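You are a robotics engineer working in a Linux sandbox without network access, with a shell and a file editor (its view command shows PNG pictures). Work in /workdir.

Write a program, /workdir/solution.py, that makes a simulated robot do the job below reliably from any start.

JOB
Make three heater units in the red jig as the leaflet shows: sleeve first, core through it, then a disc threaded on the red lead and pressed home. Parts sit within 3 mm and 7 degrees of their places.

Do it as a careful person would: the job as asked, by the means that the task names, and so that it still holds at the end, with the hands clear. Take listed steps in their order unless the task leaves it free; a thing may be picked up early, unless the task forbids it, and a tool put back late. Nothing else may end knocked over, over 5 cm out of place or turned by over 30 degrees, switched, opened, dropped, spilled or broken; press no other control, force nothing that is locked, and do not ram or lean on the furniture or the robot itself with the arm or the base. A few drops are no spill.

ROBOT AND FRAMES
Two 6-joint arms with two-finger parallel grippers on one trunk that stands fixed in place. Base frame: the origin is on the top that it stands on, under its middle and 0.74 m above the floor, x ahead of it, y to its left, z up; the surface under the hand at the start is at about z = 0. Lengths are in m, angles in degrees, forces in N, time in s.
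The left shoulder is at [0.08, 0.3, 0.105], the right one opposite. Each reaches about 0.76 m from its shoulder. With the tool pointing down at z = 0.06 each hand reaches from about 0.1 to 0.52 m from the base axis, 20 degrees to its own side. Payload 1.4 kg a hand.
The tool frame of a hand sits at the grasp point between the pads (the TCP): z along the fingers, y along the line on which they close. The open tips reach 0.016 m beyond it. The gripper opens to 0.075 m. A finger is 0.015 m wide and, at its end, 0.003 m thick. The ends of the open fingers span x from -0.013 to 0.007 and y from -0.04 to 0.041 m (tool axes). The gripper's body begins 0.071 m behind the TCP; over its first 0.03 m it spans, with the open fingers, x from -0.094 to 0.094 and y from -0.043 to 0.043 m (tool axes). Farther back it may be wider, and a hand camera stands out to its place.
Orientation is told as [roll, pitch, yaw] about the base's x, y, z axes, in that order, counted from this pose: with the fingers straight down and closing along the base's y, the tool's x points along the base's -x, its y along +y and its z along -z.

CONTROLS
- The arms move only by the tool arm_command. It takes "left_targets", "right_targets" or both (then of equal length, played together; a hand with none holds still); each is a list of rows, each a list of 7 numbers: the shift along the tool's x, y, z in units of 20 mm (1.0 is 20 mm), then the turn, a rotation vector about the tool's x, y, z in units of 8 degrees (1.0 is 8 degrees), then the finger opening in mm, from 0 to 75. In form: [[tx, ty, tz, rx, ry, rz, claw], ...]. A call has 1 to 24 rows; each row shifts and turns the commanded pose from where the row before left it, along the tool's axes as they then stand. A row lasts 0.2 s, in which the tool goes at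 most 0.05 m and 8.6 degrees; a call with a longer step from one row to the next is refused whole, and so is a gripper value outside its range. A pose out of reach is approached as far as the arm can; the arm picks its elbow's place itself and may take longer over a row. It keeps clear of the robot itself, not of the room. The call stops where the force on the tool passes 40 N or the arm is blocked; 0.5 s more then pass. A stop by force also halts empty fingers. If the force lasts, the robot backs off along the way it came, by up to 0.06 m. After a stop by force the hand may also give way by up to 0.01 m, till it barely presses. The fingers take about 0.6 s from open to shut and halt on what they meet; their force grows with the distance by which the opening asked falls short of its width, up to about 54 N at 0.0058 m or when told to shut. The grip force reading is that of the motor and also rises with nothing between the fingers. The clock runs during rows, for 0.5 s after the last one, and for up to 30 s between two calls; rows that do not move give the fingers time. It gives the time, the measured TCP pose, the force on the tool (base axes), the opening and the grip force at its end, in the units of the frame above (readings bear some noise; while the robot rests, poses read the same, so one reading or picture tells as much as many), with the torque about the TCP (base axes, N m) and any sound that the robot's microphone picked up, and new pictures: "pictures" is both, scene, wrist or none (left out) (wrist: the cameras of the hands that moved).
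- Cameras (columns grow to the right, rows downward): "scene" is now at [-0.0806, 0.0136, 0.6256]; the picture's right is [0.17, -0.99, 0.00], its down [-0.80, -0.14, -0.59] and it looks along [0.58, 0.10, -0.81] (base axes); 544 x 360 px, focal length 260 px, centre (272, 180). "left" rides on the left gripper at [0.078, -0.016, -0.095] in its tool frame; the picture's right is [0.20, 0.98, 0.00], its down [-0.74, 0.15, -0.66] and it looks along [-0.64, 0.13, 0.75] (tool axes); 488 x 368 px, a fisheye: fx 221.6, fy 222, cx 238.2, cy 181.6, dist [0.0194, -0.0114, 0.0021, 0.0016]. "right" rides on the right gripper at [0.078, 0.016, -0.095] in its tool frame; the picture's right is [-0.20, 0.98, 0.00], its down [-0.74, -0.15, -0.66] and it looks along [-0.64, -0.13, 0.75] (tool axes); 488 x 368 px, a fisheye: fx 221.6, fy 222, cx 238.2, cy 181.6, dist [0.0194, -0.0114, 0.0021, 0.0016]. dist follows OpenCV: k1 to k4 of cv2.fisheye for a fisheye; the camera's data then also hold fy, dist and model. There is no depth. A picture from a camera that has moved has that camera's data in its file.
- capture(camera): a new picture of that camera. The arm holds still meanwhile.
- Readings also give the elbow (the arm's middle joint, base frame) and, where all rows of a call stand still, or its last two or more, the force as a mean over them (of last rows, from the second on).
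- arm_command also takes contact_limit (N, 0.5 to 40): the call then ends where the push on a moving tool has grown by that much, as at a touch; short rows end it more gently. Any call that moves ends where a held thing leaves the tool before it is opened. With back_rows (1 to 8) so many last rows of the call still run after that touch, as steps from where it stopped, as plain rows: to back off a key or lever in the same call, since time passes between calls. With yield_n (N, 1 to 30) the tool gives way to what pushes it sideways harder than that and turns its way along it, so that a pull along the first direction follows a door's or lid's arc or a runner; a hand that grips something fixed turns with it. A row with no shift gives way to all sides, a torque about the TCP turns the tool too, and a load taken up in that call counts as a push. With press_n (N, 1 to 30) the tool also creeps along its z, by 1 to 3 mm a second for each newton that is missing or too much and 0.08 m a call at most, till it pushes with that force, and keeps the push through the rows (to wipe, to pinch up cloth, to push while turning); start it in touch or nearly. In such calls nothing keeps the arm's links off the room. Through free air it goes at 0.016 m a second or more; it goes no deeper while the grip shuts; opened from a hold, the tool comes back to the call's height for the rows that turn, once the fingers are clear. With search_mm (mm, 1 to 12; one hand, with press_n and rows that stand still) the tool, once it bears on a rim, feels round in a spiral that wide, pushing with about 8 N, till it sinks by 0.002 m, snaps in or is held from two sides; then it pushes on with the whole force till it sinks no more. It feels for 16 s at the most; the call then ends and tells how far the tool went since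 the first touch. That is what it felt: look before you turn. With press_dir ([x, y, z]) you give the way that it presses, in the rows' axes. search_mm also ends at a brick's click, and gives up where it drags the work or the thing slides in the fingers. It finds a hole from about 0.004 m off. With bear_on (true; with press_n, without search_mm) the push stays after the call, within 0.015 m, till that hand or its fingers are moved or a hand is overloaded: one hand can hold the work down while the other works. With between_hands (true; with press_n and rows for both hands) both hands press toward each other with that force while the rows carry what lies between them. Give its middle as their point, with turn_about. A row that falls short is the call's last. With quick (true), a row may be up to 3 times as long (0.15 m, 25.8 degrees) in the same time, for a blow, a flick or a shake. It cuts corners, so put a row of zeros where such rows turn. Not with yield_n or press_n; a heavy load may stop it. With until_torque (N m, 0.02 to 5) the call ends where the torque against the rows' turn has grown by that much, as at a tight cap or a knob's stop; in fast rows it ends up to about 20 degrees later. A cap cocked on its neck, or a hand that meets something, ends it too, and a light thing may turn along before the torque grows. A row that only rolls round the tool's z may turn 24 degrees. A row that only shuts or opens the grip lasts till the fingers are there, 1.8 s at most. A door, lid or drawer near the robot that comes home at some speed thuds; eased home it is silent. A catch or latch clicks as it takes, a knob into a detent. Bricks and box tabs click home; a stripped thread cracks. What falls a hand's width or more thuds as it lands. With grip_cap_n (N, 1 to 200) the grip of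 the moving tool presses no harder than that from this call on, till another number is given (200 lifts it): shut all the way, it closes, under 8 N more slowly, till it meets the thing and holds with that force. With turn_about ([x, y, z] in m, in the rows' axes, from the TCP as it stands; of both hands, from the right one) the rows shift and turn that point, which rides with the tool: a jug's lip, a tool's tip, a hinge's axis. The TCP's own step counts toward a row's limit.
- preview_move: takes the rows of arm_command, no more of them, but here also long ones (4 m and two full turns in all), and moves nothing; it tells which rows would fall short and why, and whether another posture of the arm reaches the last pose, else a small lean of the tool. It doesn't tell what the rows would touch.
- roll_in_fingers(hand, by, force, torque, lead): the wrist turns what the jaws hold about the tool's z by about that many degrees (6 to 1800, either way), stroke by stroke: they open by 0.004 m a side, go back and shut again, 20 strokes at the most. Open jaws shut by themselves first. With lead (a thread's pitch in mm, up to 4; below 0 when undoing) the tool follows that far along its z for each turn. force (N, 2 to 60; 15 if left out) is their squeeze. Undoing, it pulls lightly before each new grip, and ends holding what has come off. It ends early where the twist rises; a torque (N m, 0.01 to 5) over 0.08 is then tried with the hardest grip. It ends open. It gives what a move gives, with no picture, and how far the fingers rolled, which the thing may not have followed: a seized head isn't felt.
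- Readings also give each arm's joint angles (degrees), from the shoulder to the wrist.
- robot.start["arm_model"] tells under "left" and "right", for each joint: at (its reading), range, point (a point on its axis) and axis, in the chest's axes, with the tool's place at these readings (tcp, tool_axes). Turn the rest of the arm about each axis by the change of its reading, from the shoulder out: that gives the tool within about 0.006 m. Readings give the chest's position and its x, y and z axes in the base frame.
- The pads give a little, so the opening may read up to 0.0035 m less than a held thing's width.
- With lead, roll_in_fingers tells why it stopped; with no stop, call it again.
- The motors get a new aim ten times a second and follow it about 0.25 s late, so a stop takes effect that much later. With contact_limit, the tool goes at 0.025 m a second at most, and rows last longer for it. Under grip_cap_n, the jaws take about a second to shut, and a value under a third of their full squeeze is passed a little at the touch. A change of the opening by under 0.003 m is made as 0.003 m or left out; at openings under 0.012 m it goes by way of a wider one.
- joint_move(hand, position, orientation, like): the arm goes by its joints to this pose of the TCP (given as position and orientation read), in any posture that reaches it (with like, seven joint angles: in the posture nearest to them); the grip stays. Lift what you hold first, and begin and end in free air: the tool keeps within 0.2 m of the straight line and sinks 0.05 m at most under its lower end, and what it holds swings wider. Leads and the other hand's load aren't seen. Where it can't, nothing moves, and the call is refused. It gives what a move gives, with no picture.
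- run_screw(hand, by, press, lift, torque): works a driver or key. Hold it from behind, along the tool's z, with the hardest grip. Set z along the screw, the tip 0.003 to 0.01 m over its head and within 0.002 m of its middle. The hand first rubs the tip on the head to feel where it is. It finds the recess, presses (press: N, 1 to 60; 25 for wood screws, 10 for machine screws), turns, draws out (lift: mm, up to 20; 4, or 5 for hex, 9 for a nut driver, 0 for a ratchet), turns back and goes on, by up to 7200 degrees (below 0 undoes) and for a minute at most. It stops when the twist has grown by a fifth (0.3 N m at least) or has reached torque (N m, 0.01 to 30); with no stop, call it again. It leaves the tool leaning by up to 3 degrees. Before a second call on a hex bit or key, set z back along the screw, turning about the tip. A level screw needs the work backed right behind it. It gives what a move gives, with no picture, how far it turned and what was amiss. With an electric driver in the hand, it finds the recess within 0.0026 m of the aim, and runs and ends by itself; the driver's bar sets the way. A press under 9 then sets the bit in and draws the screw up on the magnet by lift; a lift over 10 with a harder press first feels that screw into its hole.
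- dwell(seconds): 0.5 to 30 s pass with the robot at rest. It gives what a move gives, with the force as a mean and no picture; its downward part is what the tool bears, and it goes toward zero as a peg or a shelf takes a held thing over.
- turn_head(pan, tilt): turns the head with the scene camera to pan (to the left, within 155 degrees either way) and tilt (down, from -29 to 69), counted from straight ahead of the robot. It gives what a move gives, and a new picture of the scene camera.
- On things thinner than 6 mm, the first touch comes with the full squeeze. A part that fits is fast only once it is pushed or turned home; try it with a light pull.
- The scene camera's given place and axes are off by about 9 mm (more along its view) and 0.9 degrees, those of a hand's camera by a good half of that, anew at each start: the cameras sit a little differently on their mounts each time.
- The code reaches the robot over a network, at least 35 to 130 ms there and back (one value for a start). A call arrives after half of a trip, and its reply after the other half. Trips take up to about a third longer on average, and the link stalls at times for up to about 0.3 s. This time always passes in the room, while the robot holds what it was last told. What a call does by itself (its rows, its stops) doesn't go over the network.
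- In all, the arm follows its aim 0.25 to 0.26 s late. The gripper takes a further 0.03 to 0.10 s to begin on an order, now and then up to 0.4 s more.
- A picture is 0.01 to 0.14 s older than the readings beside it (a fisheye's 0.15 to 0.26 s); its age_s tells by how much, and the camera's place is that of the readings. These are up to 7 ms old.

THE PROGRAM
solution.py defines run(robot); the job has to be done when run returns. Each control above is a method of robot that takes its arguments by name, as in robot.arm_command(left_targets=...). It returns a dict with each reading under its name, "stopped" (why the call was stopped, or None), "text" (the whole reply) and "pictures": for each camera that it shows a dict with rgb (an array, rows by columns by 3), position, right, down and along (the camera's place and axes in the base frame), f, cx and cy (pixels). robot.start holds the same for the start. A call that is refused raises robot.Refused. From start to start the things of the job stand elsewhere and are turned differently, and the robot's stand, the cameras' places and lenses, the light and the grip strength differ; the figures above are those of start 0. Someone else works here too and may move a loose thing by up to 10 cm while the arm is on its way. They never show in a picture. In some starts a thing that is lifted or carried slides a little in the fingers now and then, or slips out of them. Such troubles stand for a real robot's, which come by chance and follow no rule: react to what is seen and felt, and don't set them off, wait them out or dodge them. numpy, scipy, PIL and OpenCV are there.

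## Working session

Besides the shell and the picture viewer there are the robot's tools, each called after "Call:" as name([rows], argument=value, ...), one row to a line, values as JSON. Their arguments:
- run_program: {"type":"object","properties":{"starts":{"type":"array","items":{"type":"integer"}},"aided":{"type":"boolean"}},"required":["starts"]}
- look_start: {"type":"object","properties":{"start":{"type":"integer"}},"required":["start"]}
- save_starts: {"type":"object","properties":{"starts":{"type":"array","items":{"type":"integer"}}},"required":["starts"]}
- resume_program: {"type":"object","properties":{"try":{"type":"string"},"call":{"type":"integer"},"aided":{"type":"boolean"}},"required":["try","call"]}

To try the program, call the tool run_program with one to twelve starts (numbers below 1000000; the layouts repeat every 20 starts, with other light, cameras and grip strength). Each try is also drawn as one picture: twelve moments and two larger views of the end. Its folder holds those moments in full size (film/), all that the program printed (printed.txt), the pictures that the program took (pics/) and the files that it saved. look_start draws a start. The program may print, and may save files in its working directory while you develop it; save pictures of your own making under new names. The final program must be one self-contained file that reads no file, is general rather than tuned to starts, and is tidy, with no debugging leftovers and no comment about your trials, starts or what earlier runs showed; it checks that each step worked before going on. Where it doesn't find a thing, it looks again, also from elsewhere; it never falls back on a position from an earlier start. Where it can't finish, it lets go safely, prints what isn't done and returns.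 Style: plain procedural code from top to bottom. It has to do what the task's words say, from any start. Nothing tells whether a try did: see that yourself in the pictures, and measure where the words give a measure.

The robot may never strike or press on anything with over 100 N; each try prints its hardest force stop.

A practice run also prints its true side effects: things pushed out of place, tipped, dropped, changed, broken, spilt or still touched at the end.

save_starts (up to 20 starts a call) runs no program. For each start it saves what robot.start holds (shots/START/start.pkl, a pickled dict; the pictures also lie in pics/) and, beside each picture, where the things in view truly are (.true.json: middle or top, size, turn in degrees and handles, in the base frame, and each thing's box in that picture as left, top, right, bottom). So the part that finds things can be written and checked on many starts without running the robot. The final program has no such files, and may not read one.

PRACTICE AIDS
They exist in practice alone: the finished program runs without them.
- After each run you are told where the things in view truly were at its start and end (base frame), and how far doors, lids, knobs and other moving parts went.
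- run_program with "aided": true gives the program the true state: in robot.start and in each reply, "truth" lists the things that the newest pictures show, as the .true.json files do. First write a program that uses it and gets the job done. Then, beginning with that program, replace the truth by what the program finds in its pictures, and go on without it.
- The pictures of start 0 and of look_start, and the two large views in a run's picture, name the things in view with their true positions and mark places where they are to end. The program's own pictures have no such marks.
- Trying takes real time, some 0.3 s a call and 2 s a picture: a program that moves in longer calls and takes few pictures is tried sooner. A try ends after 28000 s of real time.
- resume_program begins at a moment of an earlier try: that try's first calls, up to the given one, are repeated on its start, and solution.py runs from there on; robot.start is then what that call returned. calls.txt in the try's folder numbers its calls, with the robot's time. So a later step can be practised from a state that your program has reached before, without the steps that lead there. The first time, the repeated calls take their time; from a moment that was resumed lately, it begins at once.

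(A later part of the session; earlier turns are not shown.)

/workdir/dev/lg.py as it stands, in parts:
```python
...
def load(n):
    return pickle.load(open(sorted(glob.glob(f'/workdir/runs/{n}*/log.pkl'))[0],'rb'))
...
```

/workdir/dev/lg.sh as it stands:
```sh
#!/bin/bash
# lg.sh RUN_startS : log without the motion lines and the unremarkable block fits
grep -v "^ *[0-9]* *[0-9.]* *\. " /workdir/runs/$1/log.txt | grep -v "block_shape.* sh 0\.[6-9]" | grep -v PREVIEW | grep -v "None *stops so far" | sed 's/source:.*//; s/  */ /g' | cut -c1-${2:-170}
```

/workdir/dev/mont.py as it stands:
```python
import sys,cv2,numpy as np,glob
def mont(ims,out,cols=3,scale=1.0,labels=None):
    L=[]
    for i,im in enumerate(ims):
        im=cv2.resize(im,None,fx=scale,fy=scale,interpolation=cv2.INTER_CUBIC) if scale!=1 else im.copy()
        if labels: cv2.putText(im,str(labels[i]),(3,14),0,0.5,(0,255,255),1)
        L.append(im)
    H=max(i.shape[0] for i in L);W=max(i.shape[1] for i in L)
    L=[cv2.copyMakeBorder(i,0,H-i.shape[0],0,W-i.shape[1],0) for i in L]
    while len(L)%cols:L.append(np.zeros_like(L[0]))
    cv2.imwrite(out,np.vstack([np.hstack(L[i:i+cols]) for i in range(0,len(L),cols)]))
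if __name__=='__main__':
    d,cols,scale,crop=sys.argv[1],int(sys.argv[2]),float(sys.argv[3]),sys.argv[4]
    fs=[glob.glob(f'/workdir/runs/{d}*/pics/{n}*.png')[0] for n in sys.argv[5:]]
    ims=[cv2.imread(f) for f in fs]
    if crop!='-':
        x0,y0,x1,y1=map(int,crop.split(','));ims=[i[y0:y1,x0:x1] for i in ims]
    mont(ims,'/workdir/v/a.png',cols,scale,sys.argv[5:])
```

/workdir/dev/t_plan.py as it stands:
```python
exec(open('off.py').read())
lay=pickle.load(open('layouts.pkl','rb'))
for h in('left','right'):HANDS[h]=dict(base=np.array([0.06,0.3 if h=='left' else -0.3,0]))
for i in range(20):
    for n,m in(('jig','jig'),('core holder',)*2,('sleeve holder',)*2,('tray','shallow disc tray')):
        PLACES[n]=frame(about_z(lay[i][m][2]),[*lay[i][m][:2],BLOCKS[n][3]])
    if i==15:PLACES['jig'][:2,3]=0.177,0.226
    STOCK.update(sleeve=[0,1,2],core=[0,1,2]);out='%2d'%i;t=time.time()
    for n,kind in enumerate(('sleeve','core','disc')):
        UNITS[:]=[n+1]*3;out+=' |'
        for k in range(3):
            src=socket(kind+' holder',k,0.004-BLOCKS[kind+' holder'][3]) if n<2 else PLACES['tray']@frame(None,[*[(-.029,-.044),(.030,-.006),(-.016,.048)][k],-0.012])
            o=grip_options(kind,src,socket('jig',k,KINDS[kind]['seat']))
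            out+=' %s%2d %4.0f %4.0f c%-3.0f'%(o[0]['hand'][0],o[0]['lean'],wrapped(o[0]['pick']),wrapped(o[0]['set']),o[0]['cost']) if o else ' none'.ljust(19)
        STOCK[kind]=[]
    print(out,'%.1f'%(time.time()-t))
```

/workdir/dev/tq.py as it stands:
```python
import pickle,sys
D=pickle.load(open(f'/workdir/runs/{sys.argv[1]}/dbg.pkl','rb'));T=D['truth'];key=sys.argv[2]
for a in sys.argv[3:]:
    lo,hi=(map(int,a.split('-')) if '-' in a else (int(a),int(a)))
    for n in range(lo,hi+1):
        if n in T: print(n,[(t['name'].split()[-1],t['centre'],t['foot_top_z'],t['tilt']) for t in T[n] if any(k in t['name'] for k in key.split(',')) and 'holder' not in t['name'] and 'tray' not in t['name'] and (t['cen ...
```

```bash
cd /workdir/dev; python3 - <<'E'
import pickle,numpy as np,json,glob
L=pickle.load(open('layouts.pkl','rb'))
for i in range(20):
    l=L[i]
    j=json.load(open(f'/workdir/shots/{i}/pics/000_scene.true.json'))
    if isinstance(j,dict): j=[v for v in j.values() if isinstance(v,list)][0]
    c=[t for t in j if 'carton' in t['name']]
    print(i,' '.join('%s(%.2f,%.2f,%d)'%(k[:4],*v) for k,v in l.items()),[t['centre'][:2] for t in c])
print([t for t in j if t['name']=='leaflet'])
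E
python3 t_plan.py; python3 - <<'E'
import cv2,sys
sys.path.insert(0,'/workdir/dev')
from mont import mont
ims=[cv2.resize(cv2.imread(f'/workdir/shots/{i}/pics/000_scene.png'),None,fx=0.7,fy=0.7,interpolation=cv2.INTER_AREA) for i in range(20)]
mont(ims,'/workdir/v/a.png',5,1,[str(i) for i in range(20)])
E
```

```text
0 jig(0.34,-0.02,-92) core(0.46,-0.14,-113) slee(0.31,-0.23,-123) shal(0.35,0.23,-64) leaf(0.64,-0.07,-95) [[0.697, 0.4], [0.707, -0.42]]
1 jig(0.32,0.08,-92) core(0.50,-0.12,-80) slee(0.20,-0.15,-87) shal(0.33,0.30,-70) leaf(0.66,0.12,-87) [[0.707, -0.32], [0.697, 0.5]]
2 jig(0.32,-0.02,-88) core(0.48,-0.22,-92) slee(0.34,-0.23,-121) shal(0.29,0.21,-84) leaf(0.67,-0.06,-87) [[0.697, 0.4], [0.707, -0.42]]
3 jig(0.18,0.18,-92) core(0.35,0.06,-115) slee(0.10,-0.11,-86) shal(0.26,0.36,-115) leaf(0.53,0.15,-89) [[0.557, -0.22], [0.547, 0.6]]
4 jig(0.31,0.09,-88) core(0.48,-0.12,-98) slee(0.18,-0.06,-54) shal(0.28,0.36,-54) leaf(0.66,0.14,-86) [[0.707, -0.32], [0.697, 0.5]]
5 jig(0.16,0.23,-92) core(0.35,0.08,-100) slee(0.10,0.01,-102) shal(0.10,0.50,-91) leaf(0.52,0.22,-89) [[0.557, -0.17], [0.547, 0.65]]
6 jig(0.34,-0.02,-92) core(0.50,-0.20,-110) slee(0.25,-0.21,-86) shal(0.34,0.20,-64) leaf(0.67,-0.04,-92) [[0.697, 0.4], [0.707, -0.42]]
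7 jig(0.33,0.08,-88) core(0.42,-0.16,-102) slee(0.24,-0.17,-108) shal(0.31,0.29,-108) leaf(0.62,0.15,-91) [[0.707, -0.32], [0.697, 0.5]]
8 jig(0.22,0.23,-92) core(0.37,0.07,-91) slee(0.16,0.01,-74) shal(0.26,0.49,-118) leaf(0.53,0.21,-85) [[0.607, -0.17], [0.597, 0.65]]
9 jig(0.32,0.18,-92) core(0.41,-0.03,-94) slee(0.21,-0.05,-120) shal(0.25,0.36,-71) leaf(0.65,0.21,-89) [[0.707, -0.22], [0.697, 0.6]]
10 jig(0.34,0.08,-88) core(0.46,-0.10,-99) slee(0.30,-0.18,-91) shal(0.26,0.36,-78) leaf(0.64,0.03,-88) [[0.707, -0.32], [0.697, 0.5]]
11 jig(0.23,0.18,-92) core(0.42,-0.03,-90) slee(0.15,0.04,-57) shal(0.29,0.38,-116) leaf(0.58,0.21,-90) [[0.607, -0.22], [0.597, 0.6]]
12 jig(0.30,-0.01,-92) core(0.40,-0.29,-102) slee(0.25,-0.22,-66) shal(0.34,0.21,-112) leaf(0.64,0.01,-97) [[0.697, 0.4], [0.707, -0.42]]
13 jig(0.34,-0.02,-88) core(0.52,-0.20,-87) slee(0.20,-0.15,-69) shal(0.40,0.25,-93) leaf(0.67,-0.02,-89) [[0.697, 0.4], [0.707, -0.42]]
14 jig(0.32,0.18,-92) core(0.45,-0.01,-121) slee(0.23,-0.01,-108) shal(0.40,0.46,-73) leaf(0.66,0.21,-92) [[0.707, -0.22], [0.697, 0.6]]
15 jig(0.16,0.26,-92) core(0.25,0.07,-94) slee(0.11,-0.01,-104) shal(0.17,0.53,-64) leaf(0.48,0.18,-99) [[0.557, -0.17], [0.547, 0.65]]
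16 jig(0.30,0.07,-88) core(0.51,-0.16,-67) slee(0.21,-0.12,-95) shal(0.40,0.29,-81) leaf(0.68,0.08,-90) [[0.707, -0.32], [0.697, 0.5]]
17 jig(0.34,0.07,-88) core(0.52,-0.13,-86) slee(0.36,-0.20,-76) shal(0.38,0.29,-92) leaf(0.67,0.11,-90) [[0.707, -0.32], [0.697, 0.5]]
18 jig(0.32,0.18,-92) core(0.50,-0.07,-116) slee(0.21,-0.01,-118) shal(0.26,0.45,-73) [[0.707, -0.22]]
19 jig(0.32,0.09,-92) core(0.40,-0.05,-100) slee(0.23,-0.17,-99) shal(0.31,0.29,-70) leaf(0.64,0.17,-90) [[0.707, -0.32], [0.697, 0.5]]
[{'name': 'leaflet', 'centre': [0.643, 0.168, 0.133], 'size': [0.42, 0.193, 0.265], 'yaw': -90.0, 'tilt': 0, 'foot_top_z': [0.0, 0.265], 'box': [166, 14, 300, 120]}]Traceback (most recent call last):
  File "/workdir/dev/t_plan.py", line 13, in <module>
    o=grip_options(kind,src,socket('jig',k,KINDS[kind]['seat']))
  File "/workdir/dev/src/f_plan.py", line 55, in grip_options
    pick_costs = stand_costs(hand, kind, source[:3, 3], KINDS[kind]["lift"], lean, picks)
  File "/workdir/dev/src/f_plan.py", line 38, in stand_costs
    tops = tall_things()
  File "/workdir/dev/src/f_plan.py", line 27, in tall_things
    tops = [pose[:3, 3] + CORE_LENGTH * UP for pose in STOCK["core"]]
            ~~~~^^^^^^^
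TypeError: 'int' object is not subscriptable
```

View /workdir/v/a.png

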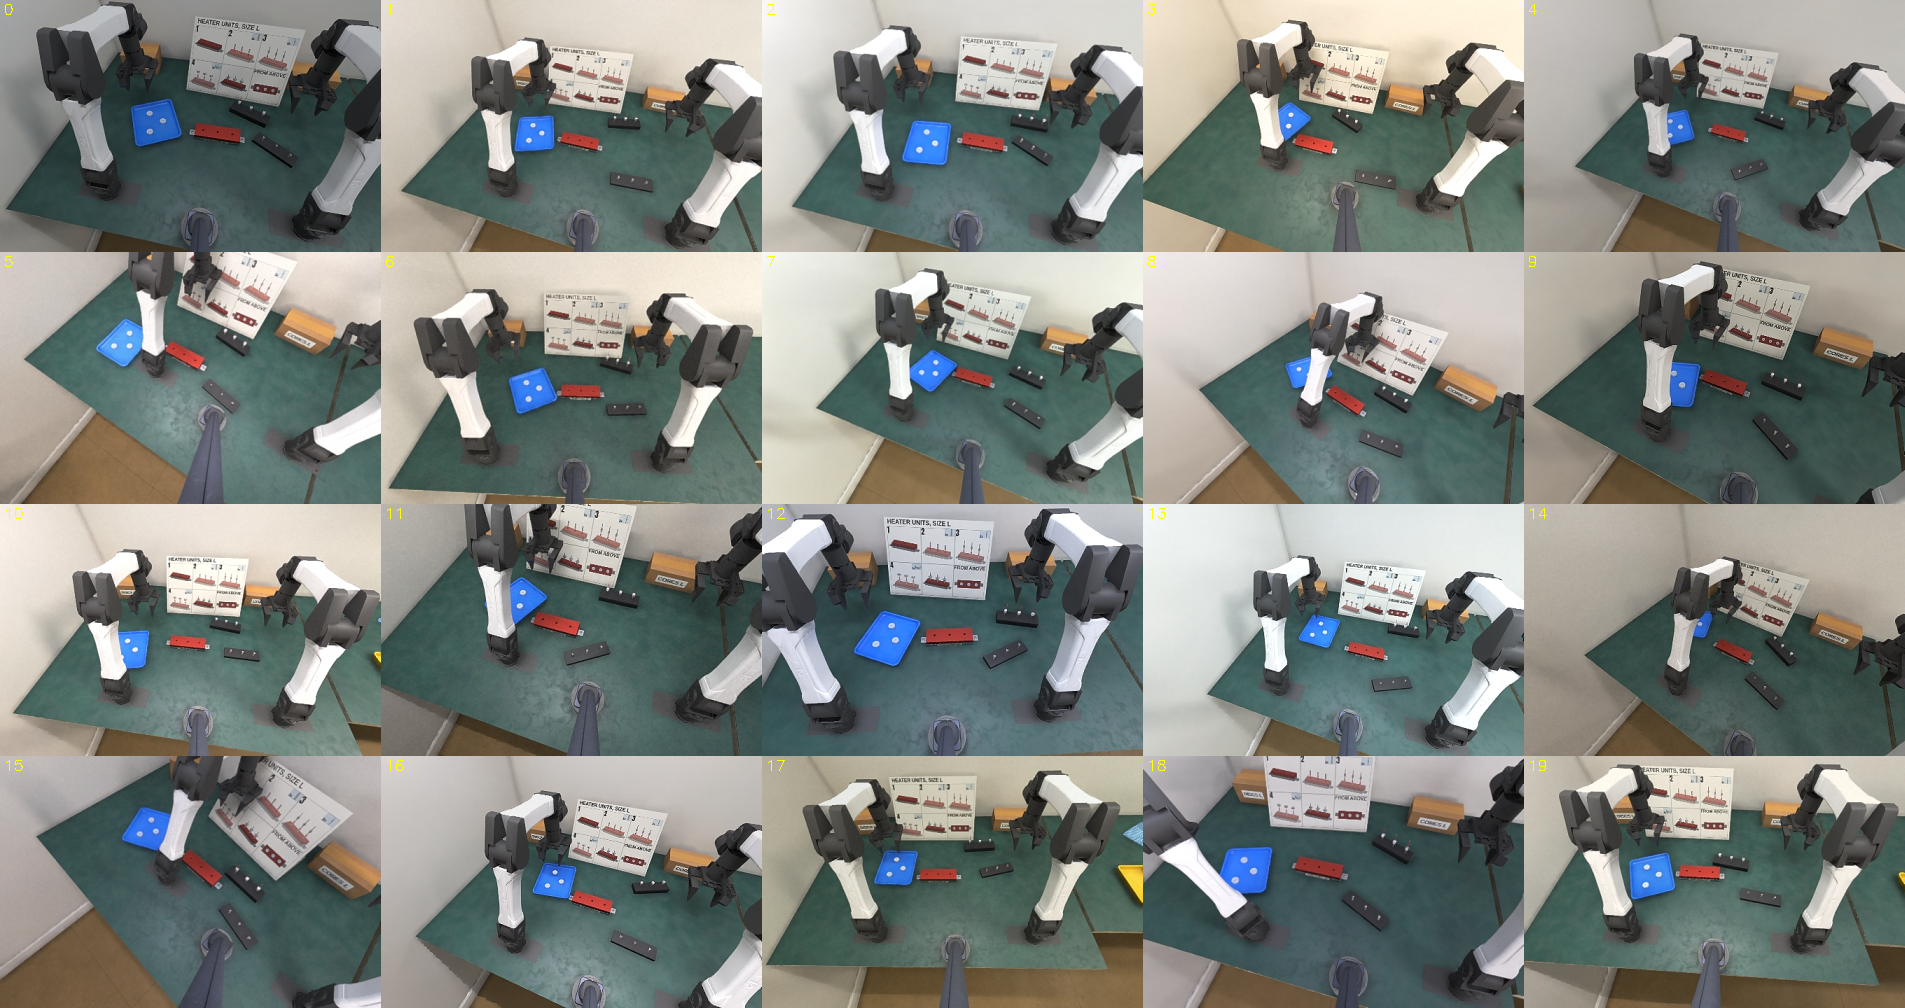

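```bash
cd /workdir/dev; python3 - <<'E'
import cv2,json,numpy as np,sys
from mont import mont
ims=[]
for i in (6,13,17,5):
    im=cv2.imread(f'/workdir/shots/{i}/pics/000_scene.png');c=json.load(open(f'/workdir/shots/{i}/pics/000_scene.json'))
    S=1.7;im=cv2.resize(im,None,fx=S,fy=S,interpolation=cv2.INTER_CUBIC)
    R=np.c_[c['right'],c['down'],c['along']];p=np.array(c['position'])
    def px(P):
        q=(np.array(P,float)-p)@R;return ((q[:,:2]/q[:,2:]*c['f']+[c['cx'],c['cy']])*S).round().astype(np.int32)
    for y in (0.6,0.7,0.8,0.9): cv2.polylines(im,[px([[x,y,0] for x in(0,0.3,0.7)])],False,(0,255,255),1)
    a=np.linspace(0,6.3,30)
    for (x,y,r,zs) in((0,0,0.03,(0.03,0.15,0.3)),(0.06,0.3,0.045,(0.02,0.1)),(0.06,-0.3,0.045,(0.02,0.1))):
        for z in zs: cv2.polylines(im,[px(np.c_[x+r*np.cos(a),y+r*np.sin(a),a*0+z])],False,(0,0,255),1)
    ims.append(im)
mont(ims,'/workdir/v/a.png',2,1,['6','13','17','5'])
E
```

```text
(no output)
```

View /workdir/v/a.png

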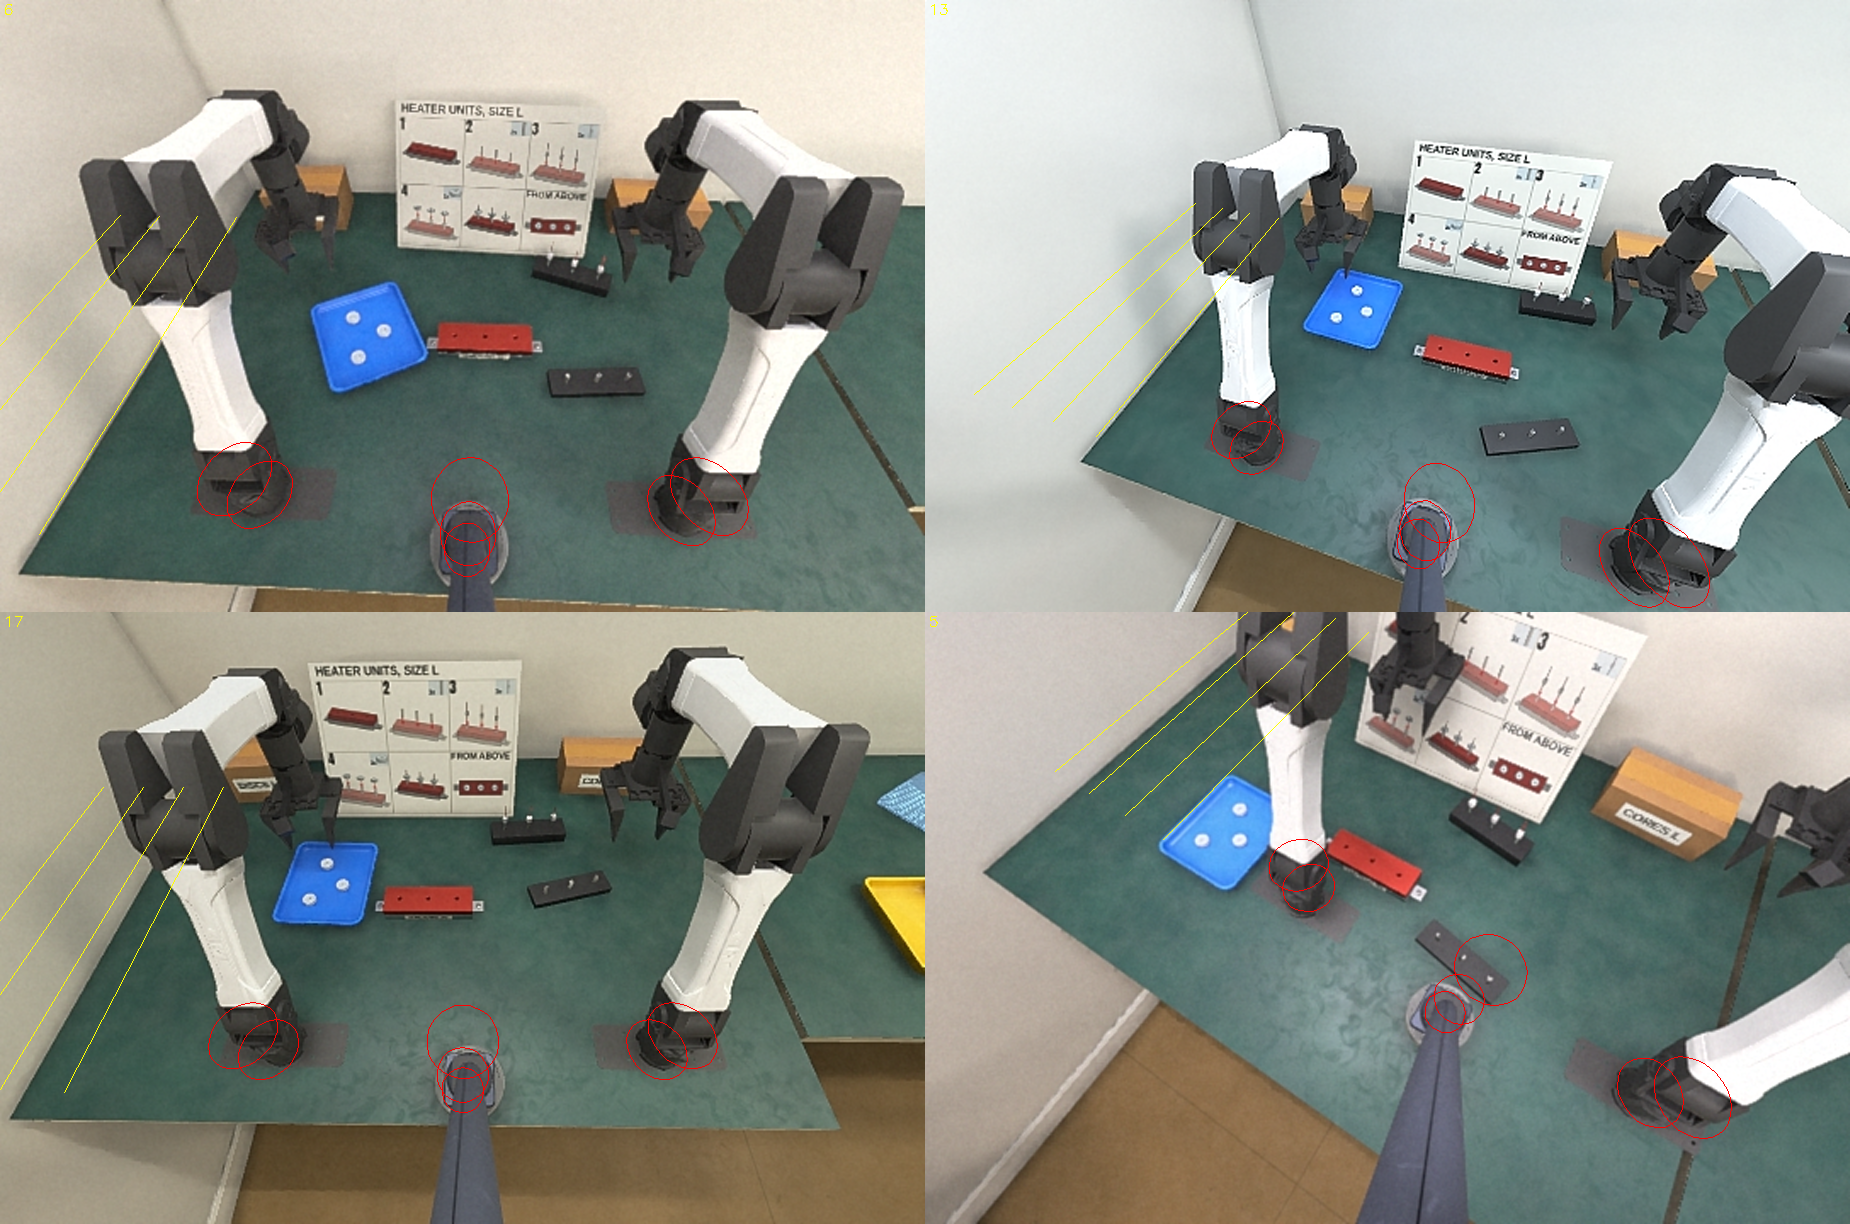

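```bash
cd /workdir/dev; ./lg.sh 013_start1 200 | awk '$1>=354' | grep -v "pic354" | cut -c1-190 | head -64; python3 tq.py 013_start1 disc,core 388 392-397 411-414 431-433 | cut -c1-190
```

```text
354 405.7 spot tray <348.0 312.0 16.0|y-165.0 z0.0,0.0> 0.6741
354 405.7 > choose_grip disc 0
354 405.7 < choose_grip {cost:0.2225 hand:left lean:20 pick:-0.005569 set:-6.763 
354 405.7 > pick disc {cost:0.2225 hand:left lean:20 pick:-0.005569 set:-6.763 
356 410.9 fit pic356 disc step [ 3.42 -0.03 -1.83] [ 0.44 -0.14 -0.04] sh 0.85 seen 1.00 sw 0.25 sc 57
356 410.9 fit pic356 disc step [ 7.47 -2.46 -2.18] [ 0.32 -0.56 -0.02] sh 0.83 seen 1.00 sw 0.15 sc 53
358 412.7 fit pic358 disc step [ 1.15 -0.25 -0.25] [ 0.18 0.04 -0.02] sh 0.84 seen 1.00 sw 0.30 sc 57
366 418.5 fit pic366 disc step [-2.09 0.32 -0.01] [ 0.27 0.2 -0. ] sh 0.78 seen 1.00 sw -0.05 sc 51
371 422.0 fit pic371 disc step [ 2.27 -0.58 -0. ] [ 0.21 -0.11 -0. ] sh 0.78 seen 1.00 sw 0.23 sc 52
380 430.5 < pick <3.2 -0.0 18.8|y180.0 z-19.2,0.0>
380 430.5 > set_in disc 0 {cost:0.2225 hand:left lean:20 pick:-0.005569 set:-6.763 
382 435.3 fit pic382 core step [0.48 0.7 0.1 ] [-1.97 1.74 1.79] sh 0.84 seen 1.00 sw 0.49 sc 53
384 437.7 fit pic384 disc step [ 0.31 0.15 -0.11] [ 0.06 -0.64 -0. ] sh 0.76 seen 0.72 sw -0.12 sc 34
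384 437.7 fit pic384 disc step [ 4.33 0.43 -3.08] [ 0.29 -2.53 0. ] sh 0.92 seen 0.72 sw 0.12 sc 42
384 437.7 held <3.2 -0.0 18.8|y180.0 z-19.2,0.0> seen <-0.1 0.5 23.2|y-180.0 z-16.7,-0.3> mouth [-52.79 2.71 57.74]
397 447.5 RESULT disc blocked True end-mouth [ 0.71 0.38 -2.81] above seat 28.9
400 450.7 fit pic400 disc step [ 0.08 0.04 -0.08] [ 0.06 -0.34 -0. ] sh 0.90 seen 0.72 sw 0.13 sc 44
400 450.7 fit pic400 disc step [ 1.67 0.15 -1.36] [ 0.16 -0.94 -0. ] sh 0.93 seen 0.72 sw 0.25 sc 45
400 450.7 held <-0.1 0.5 23.2|y-180.0 z-16.7,-0.3> seen <-0.2 0.5 23.3|y-180.0 z-16.4,-0.3> mouth [-52.79 2.71 57.74]
414 461.5 RESULT disc blocked True end-mouth [-0.27 -0.84 -2.8 ] above seat 28.9
417 464.7 fit pic417 disc step [ 0.09 0.03 -0.03] [-0.31 -0.2 -0. ] sh 0.80 seen 0.72 sw 0.18 sc 39
417 464.7 fit pic417 disc step [ 1.38 0.12 -1.11] [-0.43 -0.93 0. ] sh 0.82 seen 0.74 sw 0.27 sc 41
417 464.7 held <-0.2 0.5 23.3|y-180.0 z-16.4,-0.3> seen <-0.3 0.5 23.3|y-180.0 z-16.2,-0.0> mouth [-52.79 2.71 57.74]
433 477.1 RESULT disc blocked True end-mouth [ 0.88 0.31 -2.84] above seat 28.9
434 479.0 < set_in False
438 483.9 fit pic438 disc step [ 0.21 -0.67 -3.86] [-0.9 0.24 0.01] sh 0.22 seen 1.00 sw 0.15 sc 10
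438 483.9 SEATED disc 0 False <0.2 -0.7 -3.9|y0.0 z0.2,0.9> 0.2184
438 483.9 > choose_grip disc 0
438 483.9 < choose_grip {cost:0.1695 hand:left lean:20 pick:-9.993 set:-11.37 
438 483.9 > pick disc {cost:0.1695 hand:left lean:20 pick:-9.993 set:-11.37 
440 489.0 fit pic440 disc step [ 3.16 0.75 -0.86] [ 0.11 0.05 -0.06] sh 0.87 seen 1.00 sw 0.28 sc 59
440 489.0 fit pic440 disc step [ 5.24 0.47 -1.38] [ 0.62 0.07 -0.01] sh 0.87 seen 1.00 sw 0.23 sc 58
442 490.8 fit pic442 disc step [ 0.56 -0.43 -0.27] [-0.01 -0.07 -0.03] sh 0.83 seen 1.00 sw 0.34 sc 57
450 496.6 fit pic450 disc step [-1.72 0.17 -0.01] [ 0.12 0.13 -0. ] sh 0.78 seen 1.00 sw -0.01 sc 51
457 501.7 fit pic457 disc step [ 1.61 -1.05 -0. ] [ 0.04 -0.04 -0.01] sh 0.77 seen 1.00 sw 0.13 sc 51
464 508.3 < pick <3.9 0.0 18.5|y180.0 z-19.5,0.0>
464 508.3 > set_in disc 0 {cost:0.1695 hand:left lean:20 pick:-9.993 set:-11.37 
466 513.1 fit pic466 core step [-0.61 0.58 0.08] [-2.7 -2.77 -0.35] sh 0.89 seen 1.00 sw 0.44 sc 54
468 515.5 fit pic468 disc step [ 0.38 0.1 -0.07] [-0.25 -0.69 -0. ] sh 0.74 seen 0.72 sw -0.12 sc 33
468 515.5 fit pic468 disc step [ 4.53 0.42 -3.13] [-0.42 -2.73 -0. ] sh 0.92 seen 0.74 sw 0.13 sc 43
468 515.5 held <3.9 0.0 18.5|y180.0 z-19.5,0.0> seen <0.4 0.4 23.1|y180.0 z-16.8,0.4> mouth [-58.4 3.31 57.65]
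484 527.7 RESULT disc blocked True end-mouth [ 0.43 0.82 -3.05] above seat 28.6
487 530.9 fit pic487 disc step [ 0.08 0.03 -0.05] [-0.16 -0.1 0. ] sh 0.90 seen 0.75 sw 0.16 sc 46
487 530.9 fit pic487 disc step [ 1.21 0.13 -0.96] [-0.21 -0.29 0. ] sh 0.92 seen 0.75 sw 0.28 sc 46
487 530.9 held <0.4 0.4 23.1|y180.0 z-16.8,0.4> seen <0.4 0.4 23.1|y180.0 z-16.7,0.6> mouth [-58.4 3.31 57.65]
502 542.4 RESULT disc blocked True end-mouth [ 1.31 0.79 -2.83] above seat 28.8
505 545.6 fit pic505 disc step [ 0.07 -0.01 -0.07] [-0.11 -0.14 -0. ] sh 0.91 seen 0.75 sw 0.16 sc 46
505 545.6 fit pic505 disc step [ 1.35 0.09 -1.1 ] [-0.05 -0.45 -0. ] sh 0.92 seen 0.75 sw 0.28 sc 47
505 545.6 held <0.4 0.4 23.1|y180.0 z-16.7,0.6> seen <0.3 0.4 23.2|y180.0 z-16.5,0.7> mouth [-58.4 3.31 57.65]
522 558.7 RESULT disc blocked True end-mouth [ 1.39 0.43 -3.14] above seat 28.5
523 560.6 < set_in False
527 565.3 fit pic527 disc step [ 0.05 -0.69 -3.82] [-0.51 0.01 0.02] sh 0.27 seen 1.00 sw 0.18 sc 14
527 565.3 SEATED disc 0 False <0.1 -0.7 -3.8|y0.0 z0.0,0.5> 0.2726
527 565.3 > choose_grip disc 0
527 565.3 < choose_grip {cost:0.1697 hand:left lean:20 pick:9.963 set:-11.3 
527 565.3 > pick disc {cost:0.1697 hand:left lean:20 pick:9.963 set:-11.3 
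529 570.5 fit pic529 disc step [ 3.95 1.41 -1.05] [ 0.48 0.09 -0. ] sh 0.84 seen 1.00 sw 0.28 sc 56
532 572.9 fit pic532 disc step [1.1 0.44 0.01] [0.19 0.26 0. ] sh 0.83 seen 1.00 sw 0.33 sc 56
542 580.4 fit pic542 disc step [-1.73 -1.2 -0.01] [ 0.11 0.04 -0. ] sh 0.70 seen 1.00 sw -0.03 sc 46
549 585.5 fit pic549 disc step [ 1.42 -0.17 -0. ] [ 0.19 -0.08 -0.01] sh 0.71 seen 1.00 sw 0.12 sc 47
558 593.8 < pick <5.1 0.0 18.0|y180.0 z-20.4,0.0>
558 593.8 > set_in disc 0 {cost:0.1697 hand:left lean:20 pick:9.963 set:-11.3 
560 598.5 fit pic560 core step [0.56 0.63 0.09] [-2.6 1.54 -4.47] sh 0.88 seen 1.00 sw 0.41 sc 55
562 601.0 fit pic562 disc step [0.7 0.2 0.18] [-0.37 -0.09 0. ] sh 0.73 seen 0.72 sw -0.24 sc 30
388 [('core', [0.383, 0.034, 0.005], [0.0, 0.009], 90), ('core', [0.328, 0.08, 0.047], [0.004, 0.089], 2), ('core', [0.328, 0.134, 0.047], [0.004, 0.089], 3), ('disc', [0.325, 0.132, 0.1], [
392 [('core', [0.383, 0.034, 0.005], [0.0, 0.009], 90), ('core', [0.328, 0.08, 0.047], [0.004, 0.089], 2), ('core', [0.328, 0.134, 0.047], [0.004, 0.089], 3), ('disc', [0.324, 0.132, 0.098],
393 [('core', [0.383, 0.034, 0.005], [0.0, 0.009], 90), ('core', [0.328, 0.08, 0.047], [0.004, 0.089], 2), ('core', [0.328, 0.134, 0.047], [0.004, 0.089], 3), ('disc', [0.324, 0.133, 0.095],
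394 [('core', [0.383, 0.034, 0.005], [0.0, 0.009], 90), ('core', [0.328, 0.08, 0.047], [0.004, 0.089], 2), ('core', [0.328, 0.134, 0.046], [0.004, 0.089], 3), ('disc', [0.324, 0.133, 0.093],
395 [('core', [0.383, 0.034, 0.005], [0.0, 0.009], 90), ('core', [0.328, 0.08, 0.047], [0.004, 0.089], 2), ('core', [0.328, 0.134, 0.046], [0.003, 0.089], 4), ('disc', [0.324, 0.132, 0.093],
396 [('core', [0.383, 0.034, 0.005], [0.0, 0.009], 90), ('core', [0.328, 0.08, 0.047], [0.004, 0.089], 2), ('core', [0.328, 0.134, 0.046], [0.003, 0.089], 4), ('disc', [0.325, 0.132, 0.093],
397 [('core', [0.383, 0.034, 0.005], [0.0, 0.009], 90), ('core', [0.328, 0.08, 0.047], [0.004, 0.089], 2), ('core', [0.328, 0.134, 0.046], [0.003, 0.089], 4), ('disc', [0.325, 0.132, 0.093],
411 [('core', [0.383, 0.034, 0.005], [0.0, 0.009], 90), ('core', [0.328, 0.08, 0.047], [0.004, 0.089], 2), ('core', [0.328, 0.134, 0.046], [0.004, 0.089], 3), ('disc', [0.324, 0.133, 0.096],
412 [('core', [0.383, 0.034, 0.005], [0.0, 0.009], 90), ('core', [0.328, 0.08, 0.047], [0.004, 0.089], 2), ('core', [0.328, 0.134, 0.046], [0.003, 0.089], 3), ('disc', [0.324, 0.133, 0.093],
413 [('core', [0.383, 0.034, 0.005], [0.0, 0.009], 90), ('core', [0.328, 0.08, 0.047], [0.004, 0.089], 2), ('core', [0.328, 0.134, 0.046], [0.003, 0.089], 4), ('disc', [0.324, 0.133, 0.093],
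414 [('core', [0.383, 0.034, 0.005], [0.0, 0.009], 90), ('core', [0.328, 0.08, 0.047], [0.004, 0.089], 2), ('core', [0.328, 0.134, 0.046], [0.003, 0.089], 4), ('disc', [0.324, 0.133, 0.093],
431 [('core', [0.383, 0.034, 0.005], [0.0, 0.009], 90), ('core', [0.328, 0.08, 0.047], [0.004, 0.089], 2), ('core', [0.328, 0.134, 0.046], [0.003, 0.089], 4), ('disc', [0.324, 0.132, 0.093],
432 [('core', [0.383, 0.034, 0.005], [0.0, 0.009], 90), ('core', [0.328, 0.08, 0.047], [0.004, 0.089], 2), ('core', [0.328, 0.134, 0.046], [0.003, 0.089], 4), ('disc', [0.325, 0.132, 0.093],
433 [('core', [0.383, 0.034, 0.005], [0.0, 0.009], 90), ('core', [0.328, 0.08, 0.047], [0.004, 0.089], 2), ('core', [0.328, 0.134, 0.046], [0.003, 0.089], 4), ('disc', [0.325, 0.132, 0.093],
```

```bash
cd /workdir/dev; python3 show.py 013_start1 4 5 45 155 155r 246 246r 382 382r 384 384r
```

```text
(no output)
```

View /workdir/v/a.png

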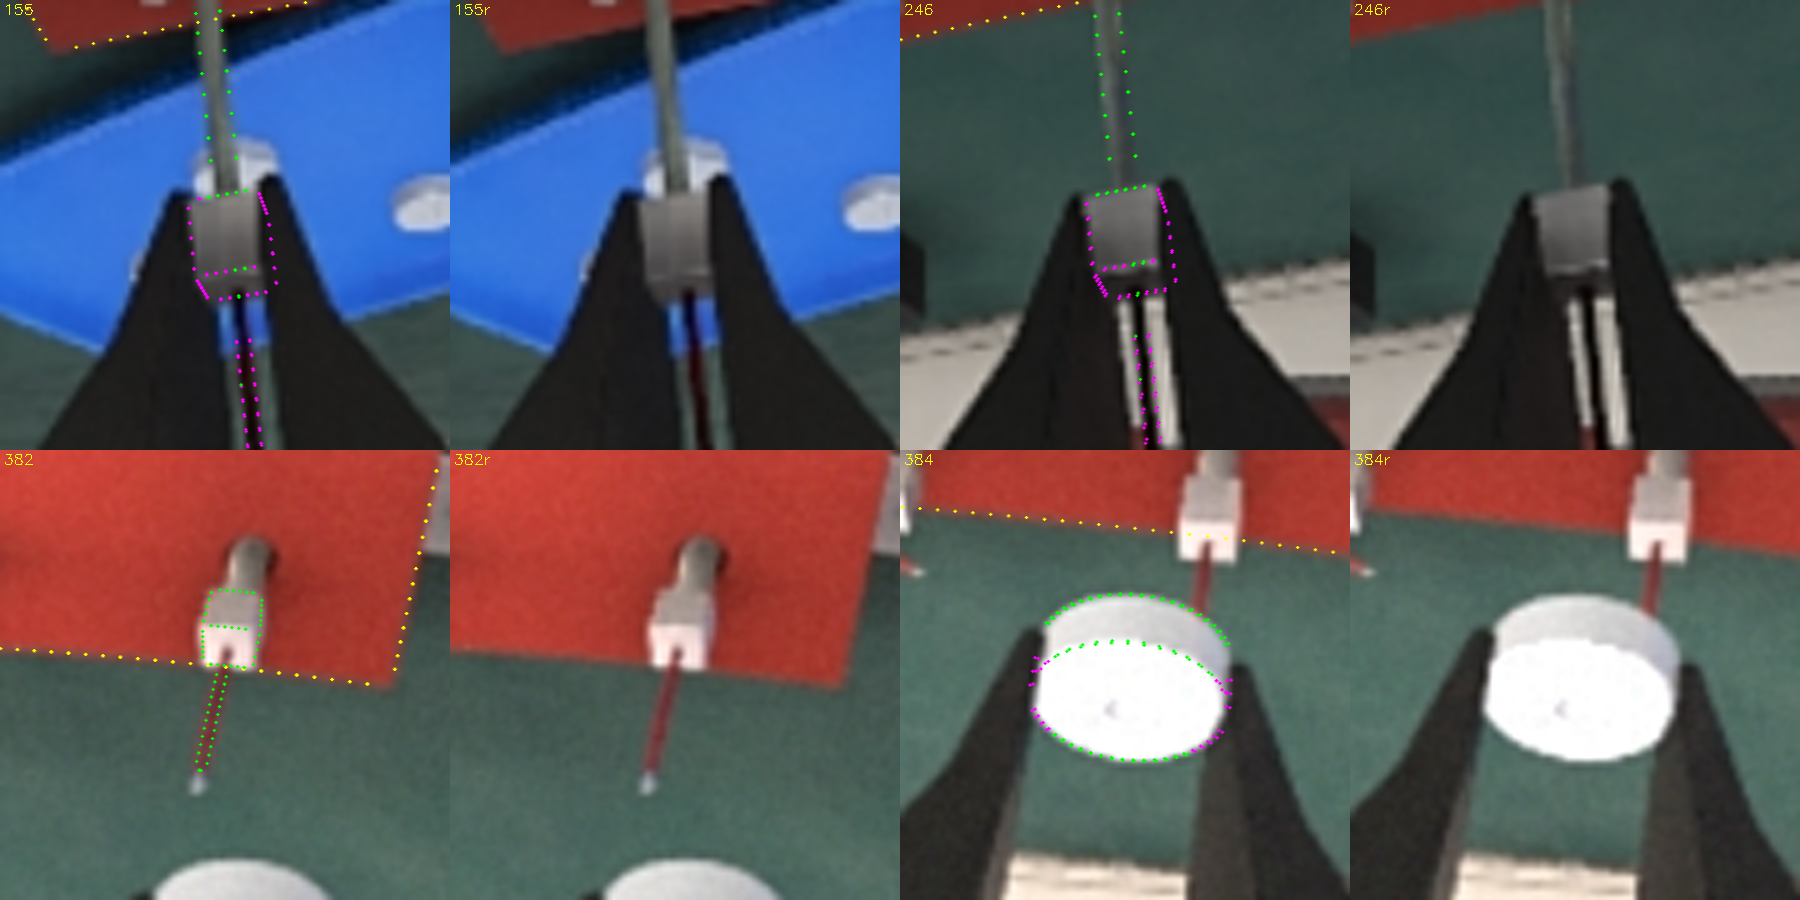

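```bash
cd /workdir/dev; awk '($1>=33 && $1<=41)||($1>=146&&$1<=151)||($1>=302&&$1<=304)' /workdir/runs/013_start15/log.txt | grep "fit\|!!" | sed 's/  */ /g' | cut -c1-150; awk '$1>=47' /workdir/runs/013_start5/log.txt | grep "RESULT\|SEATED\|< choose\|!!\|take_stock" | grep -v "None *stops so far" | sed 's/source.*//; s/  */ /g' | cut -c1-150 | head -50
```

```text
 33 95.0 fit pic33 block_shape step [-16.44 -13.45 3.44] [-0.01 2.3 -0.78] sh 0.67 seen 1.00 sw 0.13 sc 89
 33 95.0 fit pic33 block_shape step [-8.89 -0.93 4.44] [ 0.11 2.31 -6.35] sh 0.67 seen 1.00 sw 0.15 sc 90
 33 95.0 fit pic33 sleeve step [-0.29 -0.14 0.09] [-0.1 0.15 -0. ] sh 0.79 seen 1.00 sw 0.47 sc 25
 37 99.4 fit pic37 block_shape step [-1.3 -2.22 1.99] [ 0.12 0.18 -0.21] sh 0.58 seen 1.00 sw 0.20 sc 80
 41 102.4 fit pic41 block_shape step [-0.65 0.64 0.3 ] [ 0.12 0. -0.24] sh 0.45 seen 0.97 sw 0.30 sc 61
147 269.1 fit pic147 block_shape step [-0. -1.08 1.8 ] [-1.79 -2.12 -0.52] sh 0.59 seen 1.00 sw 0.22 sc 78
147 269.1 fit pic147 block_shape step [-2.23 0.67 2.52] [-1.91 -1.92 -6.29] sh 0.59 seen 1.00 sw 0.22 sc 76
147 269.1 fit pic147 sleeve step [0.74 0.01 0.04] [0.62 0.49 0. ] sh 0.88 seen 1.00 sw 0.61 sc 26
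151 273.0 fit pic151 block_shape step [ 0.64 0.22 -0.56] [ 0.16 0.1 -0.07] sh 0.41 seen 0.98 sw 0.30 sc 54
304 500.6 fit pic304 block_shape step [ 8.02 5.13 -10.49] [0.35 1.75 1.15] sh 0.17 seen 0.94 sw 0.22 sc 16
304 500.6 fit pic304 block_shape step [ 2.38 -1.04 -0.77] [0.49 1.54 1.7 ] sh 0.17 seen 0.94 sw 0.26 sc 17
 48 96.5 < choose_grip {cost:2.431 hand:left lean:5 pick:-32.02 set:13.07 
104 158.6 RESULT sleeve blocked True end-mouth [ 3.12 -7.36 -1.23] above seat 13.1
126 177.4 RESULT sleeve blocked True end-mouth [ 3.19 -12.13 -1.27] above seat 13.0
152 199.5 RESULT sleeve blocked False end-mouth [ 5.5 -21.97 -19.18] above seat -4.9
156 205.5 SEATED sleeve 0 True <-0.1 -1.1 -5.9|y0.0 z1.2,-1.7> 0.6334
156 205.5 < choose_grip {cost:0.9674 hand:left lean:20 pick:-32.11 set:-10.71 
181 231.6 > take_stock sleeve
183 236.8 < choose_grip {cost:1.079 hand:left lean:20 pick:-29.18 set:-10.71 
200 255.0 > take_stock sleeve
202 260.2 < choose_grip {cost:1.077 hand:left lean:20 pick:-29.18 set:-10.71 
212 272.8 > take_stock sleeve
214 277.9 < choose_grip {cost:1.079 hand:left lean:20 pick:-29.18 set:-10.71 
231 295.8 > take_stock sleeve
233 300.9 < choose_grip {cost:1.298 hand:left lean:20 pick:-29.13 set:-20.71 
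250 318.9 > take_stock sleeve
252 323.9 < choose_grip {cost:1.3 hand:left lean:20 pick:-29.15 set:-20.71 
269 342.0 > take_stock sleeve
271 347.1 < choose_grip {cost:1.296 hand:left lean:20 pick:-29.12 set:-20.71 
288 365.3 > take_stock sleeve
290 370.4 < choose_grip {cost:1.299 hand:left lean:20 pick:-29.12 set:-20.71 
307 388.9 < choose_grip {cost:5.218 hand:left lean:15 pick:-24.63 set:9.288 
368 456.3 !! arm_command None left hand out of reach, approached as far as the arm can: row 1 (row 1: the arm would meet the robot's body; short by 0.
369 457.1 !! arm_command None left hand out of reach, approached as far as the arm can: row 1 (row 1: the arm would meet the robot's body; short by 0.
370 457.1 RESULT core blocked True end-mouth [ 2.32 10.88 -23.48] above seat 19.5
393 477.8 RESULT core blocked True end-mouth [ 4.12 -7.71 -33.21] above seat 9.8
421 503.1 !! arm_command None left hand out of reach, approached as far as the arm can: row 1 (row 1: the arm would meet the robot's body; short by 0.
422 503.1 RESULT core blocked True end-mouth [ 3.15 -7. -32.34] above seat 10.7
427 511.8 SEATED core 0 False <-0.0 1.1 -2.9|y8.8 z-0.5,-3.6> 0.1983
427 511.8 < choose_grip {cost:4.603 hand:left lean:20 pick:-2.415 set:10.59 
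489 577.0 RESULT core blocked True end-mouth [ 3.54 -7.45 -17.4 ] above seat 25.6
515 599.4 RESULT core blocked True end-mouth [ 5.6 -6.38 -17.41] above seat 25.6
541 621.8 RESULT core blocked True end-mouth [ 4.73 -6.73 -17.34] above seat 25.7
546 629.6 SEATED core 0 False <-0.0 0.1 1.2|y-8.0 z0.7,0.6> 0.08643
546 629.6 < choose_grip {cost:4.307 hand:left lean:20 pick:-8.941 set:10.89 
606 692.4 RESULT core blocked True end-mouth [ 3.7 -7.01 -15.84] above seat 27.2
632 714.4 RESULT core blocked True end-mouth [ 3.38 -6.79 -15.87] above seat 27.1
658 736.8 RESULT core blocked True end-mouth [ 3.8 -6.92 -15.82] above seat 27.2
663 744.7 SEATED core 0 False <-0.3 0.2 -3.8|y4.1 z-0.0,-2.5> 0.2267
663 744.7 > take_stock core
```

```bash
cd /workdir/dev; awk '$1>=84 && $1<=104' /workdir/runs/013_start5/log.txt | sed 's/  */ /g' | grep -v "stops so" | cut -c1-150; awk '$1>=160 && $1<=181' /workdir/runs/013_start5/log.txt | sed 's/  */ /g' | grep -v "stops so" | cut -c1-150; python3 show.py 013_start15 3 1.25 0 41 151 304; cp /workdir/v/a.png /workdir/v/b.png; grep -o "pic[0-9]*" /workdir/runs/013_start5/log.txt | uniq | head -30 | tr '\n' ' '
```

```text
 84 143.2 . left 5 lag [-4.78 -0.49 -0.66] [-0.3 -0.1 0.6] 0.0049 50
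 85 143.2 fit pic85 block_shape step [-4.8 2.18 0.65] [0.08 0.33 0.31] sh 0.88 seen 0.89 sw -0.02 sc 106
 85 143.2 fit pic85 sleeve step [-0.17 0.22 -0.03] [0.18 0.18 0. ] sh 0.80 seen 0.47 sw 0.56 sc 13
 85 143.2 fit pic85 sleeve step [-0.83 0.13 1.18] [0.03 0.67 0. ] sh 0.80 seen 0.47 sw 0.52 sc 14
 85 143.2 held <-2.7 0.0 42.2|y180.0 z-1.5,-0.0> seen <-2.4 0.3 42.2|y180.0 z-1.7,-0.2> mouth [-55. 0. 0.]
 86 144.8 . left 3 lag [-5.71 -0.96 -3.06] [0.5 -1.2 1] 0.0049 50.2
 87 145.8 . left 2 lag [-4.81 -1.16 -2.76] [0 0.6 0.4] 0.0049 50.1
 88 146.7 . left 1 lag [-5.51 -1.48 -4. ] [-0.3 -0.2 0] 0.0049 50.2
 89 147.5 . left 1 lag [-4.11 -0.74 -3.36] [0.4 -0.2 1.1] 0.0049 50.5
 90 148.3 . left 1 lag [-4.21 -0.87 -3.46] [-0.2 0.5 0.7] 0.0049 50.5
 91 149.1 . left 1 lag [-4.11 -0.74 -3.46] [0.4 0.4 -0.2] 0.0049 49.8
 92 149.9 . left 1 lag [-4.11 -0.74 -3.46] [0.1 0 -0.4] 0.0049 50.3
 93 149.9 fit pic93 block_shape step [ 3.53 -1.1 0.31] [-0.05 -0.08 -0.3 ] sh 0.85 seen 0.94 sw 0.14 sc 113
 94 151.2 . left 2 lag [-5.2 -0.31 -2.69] [-0.1 -0.4 0.8] 0.0049 50.2
 95 152.0 . left 1 lag [-4.8 -0.42 -3.18] [0.5 -0.2 -0.8] 0.0049 50.1
 96 152.8 . left 1 lag [-4.7 -0.57 -3.29] [0.8 0.7 -0.6] 0.0049 50.3
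 97 153.7 . left 1 lag [-4.6 -0.71 -3.29] [0.1 -0.8 0.2] 0.0049 50.3
 98 154.5 . left 1 lag [-4.6 -0.86 -3.29] [0.4 0.1 -1] 0.0049 50
 99 155.3 . left 1 lag [-4.6 -1. -3.29] [0 -0.3 0.1] 0.0049 50.5
100 156.1 . left 1 lag [-4.9 -1. -2.49] [-0.7 -0.3 3.9] 0.0049 49.5
101 156.9 . left 1 lag [-5.2 -1.3 0.11] [2.4 1 15.5] 0.0049 50.1
102 157.8 . left 1 lag [-7. -1.5 1.71] [2.3 1.4 21.7] 0.0049 50.1
103 158.6 . left 1 lag [-8.4 -2. 3.81] [2.9 1.9 29] 0.0049 50.2
104 158.6 fit pic104 block_shape step [-0.17 -2.37 -2.25] [-0.55 0.07 0.05] sh 0.86 seen 0.93 sw -0.08 sc 111
104 158.6 RESULT sleeve blocked True end-mouth [ 3.12 -7.36 -1.23] above seat 13.1
160 215.1 . left 1 lag [-2.86 -0.43 9.75] [0.4 0.4 -0.5] 0.026 0.1
161 216.8 . left 5 lag [-5.66 -1.53 9.75] [-0.3 0.4 -1.1] 0.026 0
162 217.6 . left 1 lag [-6.56 -2. 9.55] [0.5 -1 0.1] 0.026 0
163 218.4 . left 1 lag [-6.56 -2.55 9.45] [-0.3 -1 -1.1] 0.026 0
164 219.2 . left 1 lag [-6.56 -2.83 9.45] [-1 -0.6 0.2] 0.026 0.1
165 220.0 . left 1 lag [-6.56 -2.83 9.45] [-0.3 -0.1 -0.1] 0.026 0
166 220.8 . left 1 lag [-6.56 -2.73 9.45] [0.1 -0.7 0.4] 0.026 0
167 220.8 fit pic167 block_shape step [0.42 0.69 0.52] [0.02 0.13 0.5 ] sh 0.50 seen 0.99 sw 0.30 sc 66
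168 222.1 . left 2 lag [-6.24 -2.69 10.14] [-0.1 0.3 0.3] 0.026 0
169 222.9 . left 1 lag [-6.74 -3.08 8.94] [-0.5 -0.9 0.1] 0.026 0.1
170 223.8 . left 1 lag [-6.94 -2.69 8.74] [0 -0.7 0.4] 0.026 0
171 224.6 . left 1 lag [-6.94 -2.69 8.74] [-0.2 -0.5 0.8] 0.026 0
172 225.4 . left 1 lag [-6.94 -2.69 8.74] [-0.2 -0.4 -0.1] 0.026 0
173 226.2 . left 1 lag [-6.94 -2.69 8.74] [0.2 -1.2 0.1] 0.026 0
174 226.2 fit pic174 block_shape step [ 0.59 -0.61 -0.08] [-0.1 -0.01 -0.13] sh 0.46 seen 0.95 sw 0.29 sc 58
175 227.5 . left 2 lag [-7.1 -2.9 9.3] [-0.5 0.6 0.4] 0.026 0.2
176 228.3 . left 1 lag [-7.8 -2.7 9.2] [0.6 0.4 0.1] 0.026 0.1
177 229.2 . left 1 lag [-7.8 -2.7 9.2] [0.4 -0.9 0.1] 0.026 0.1
178 230.0 . left 1 lag [-7.8 -2.6 9.2] [0.1 -0.5 0.1] 0.026 0.1
179 230.8 . left 1 lag [-7.8 -2.6 9.2] [-0.1 -0.5 -0.1] 0.026 0
180 231.6 . left 1 lag [-7.8 -2.6 9.2] [-0.2 -0.9 0.2] 0.026 0.1
181 231.6 fit pic181 block_shape step [-0.08 0.36 -0.01] [-0.01 0.17 0.26] sh 0.44 seen 0.96 sw 0.30 sc 57
181 231.6 > take_stock sleeve
181 231.6 > survey left sleeve holder
pic5 pic10 pic16 pic21 pic26 pic28 pic pic30 pic33 pic35 pic37 pic44 pic48 pic pic50 pic58 pic65 pic72 pic79 pic pic83 pic85 pic93 pic104 pic107 pic115 pic126 pic129 pic137 pic152 
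```

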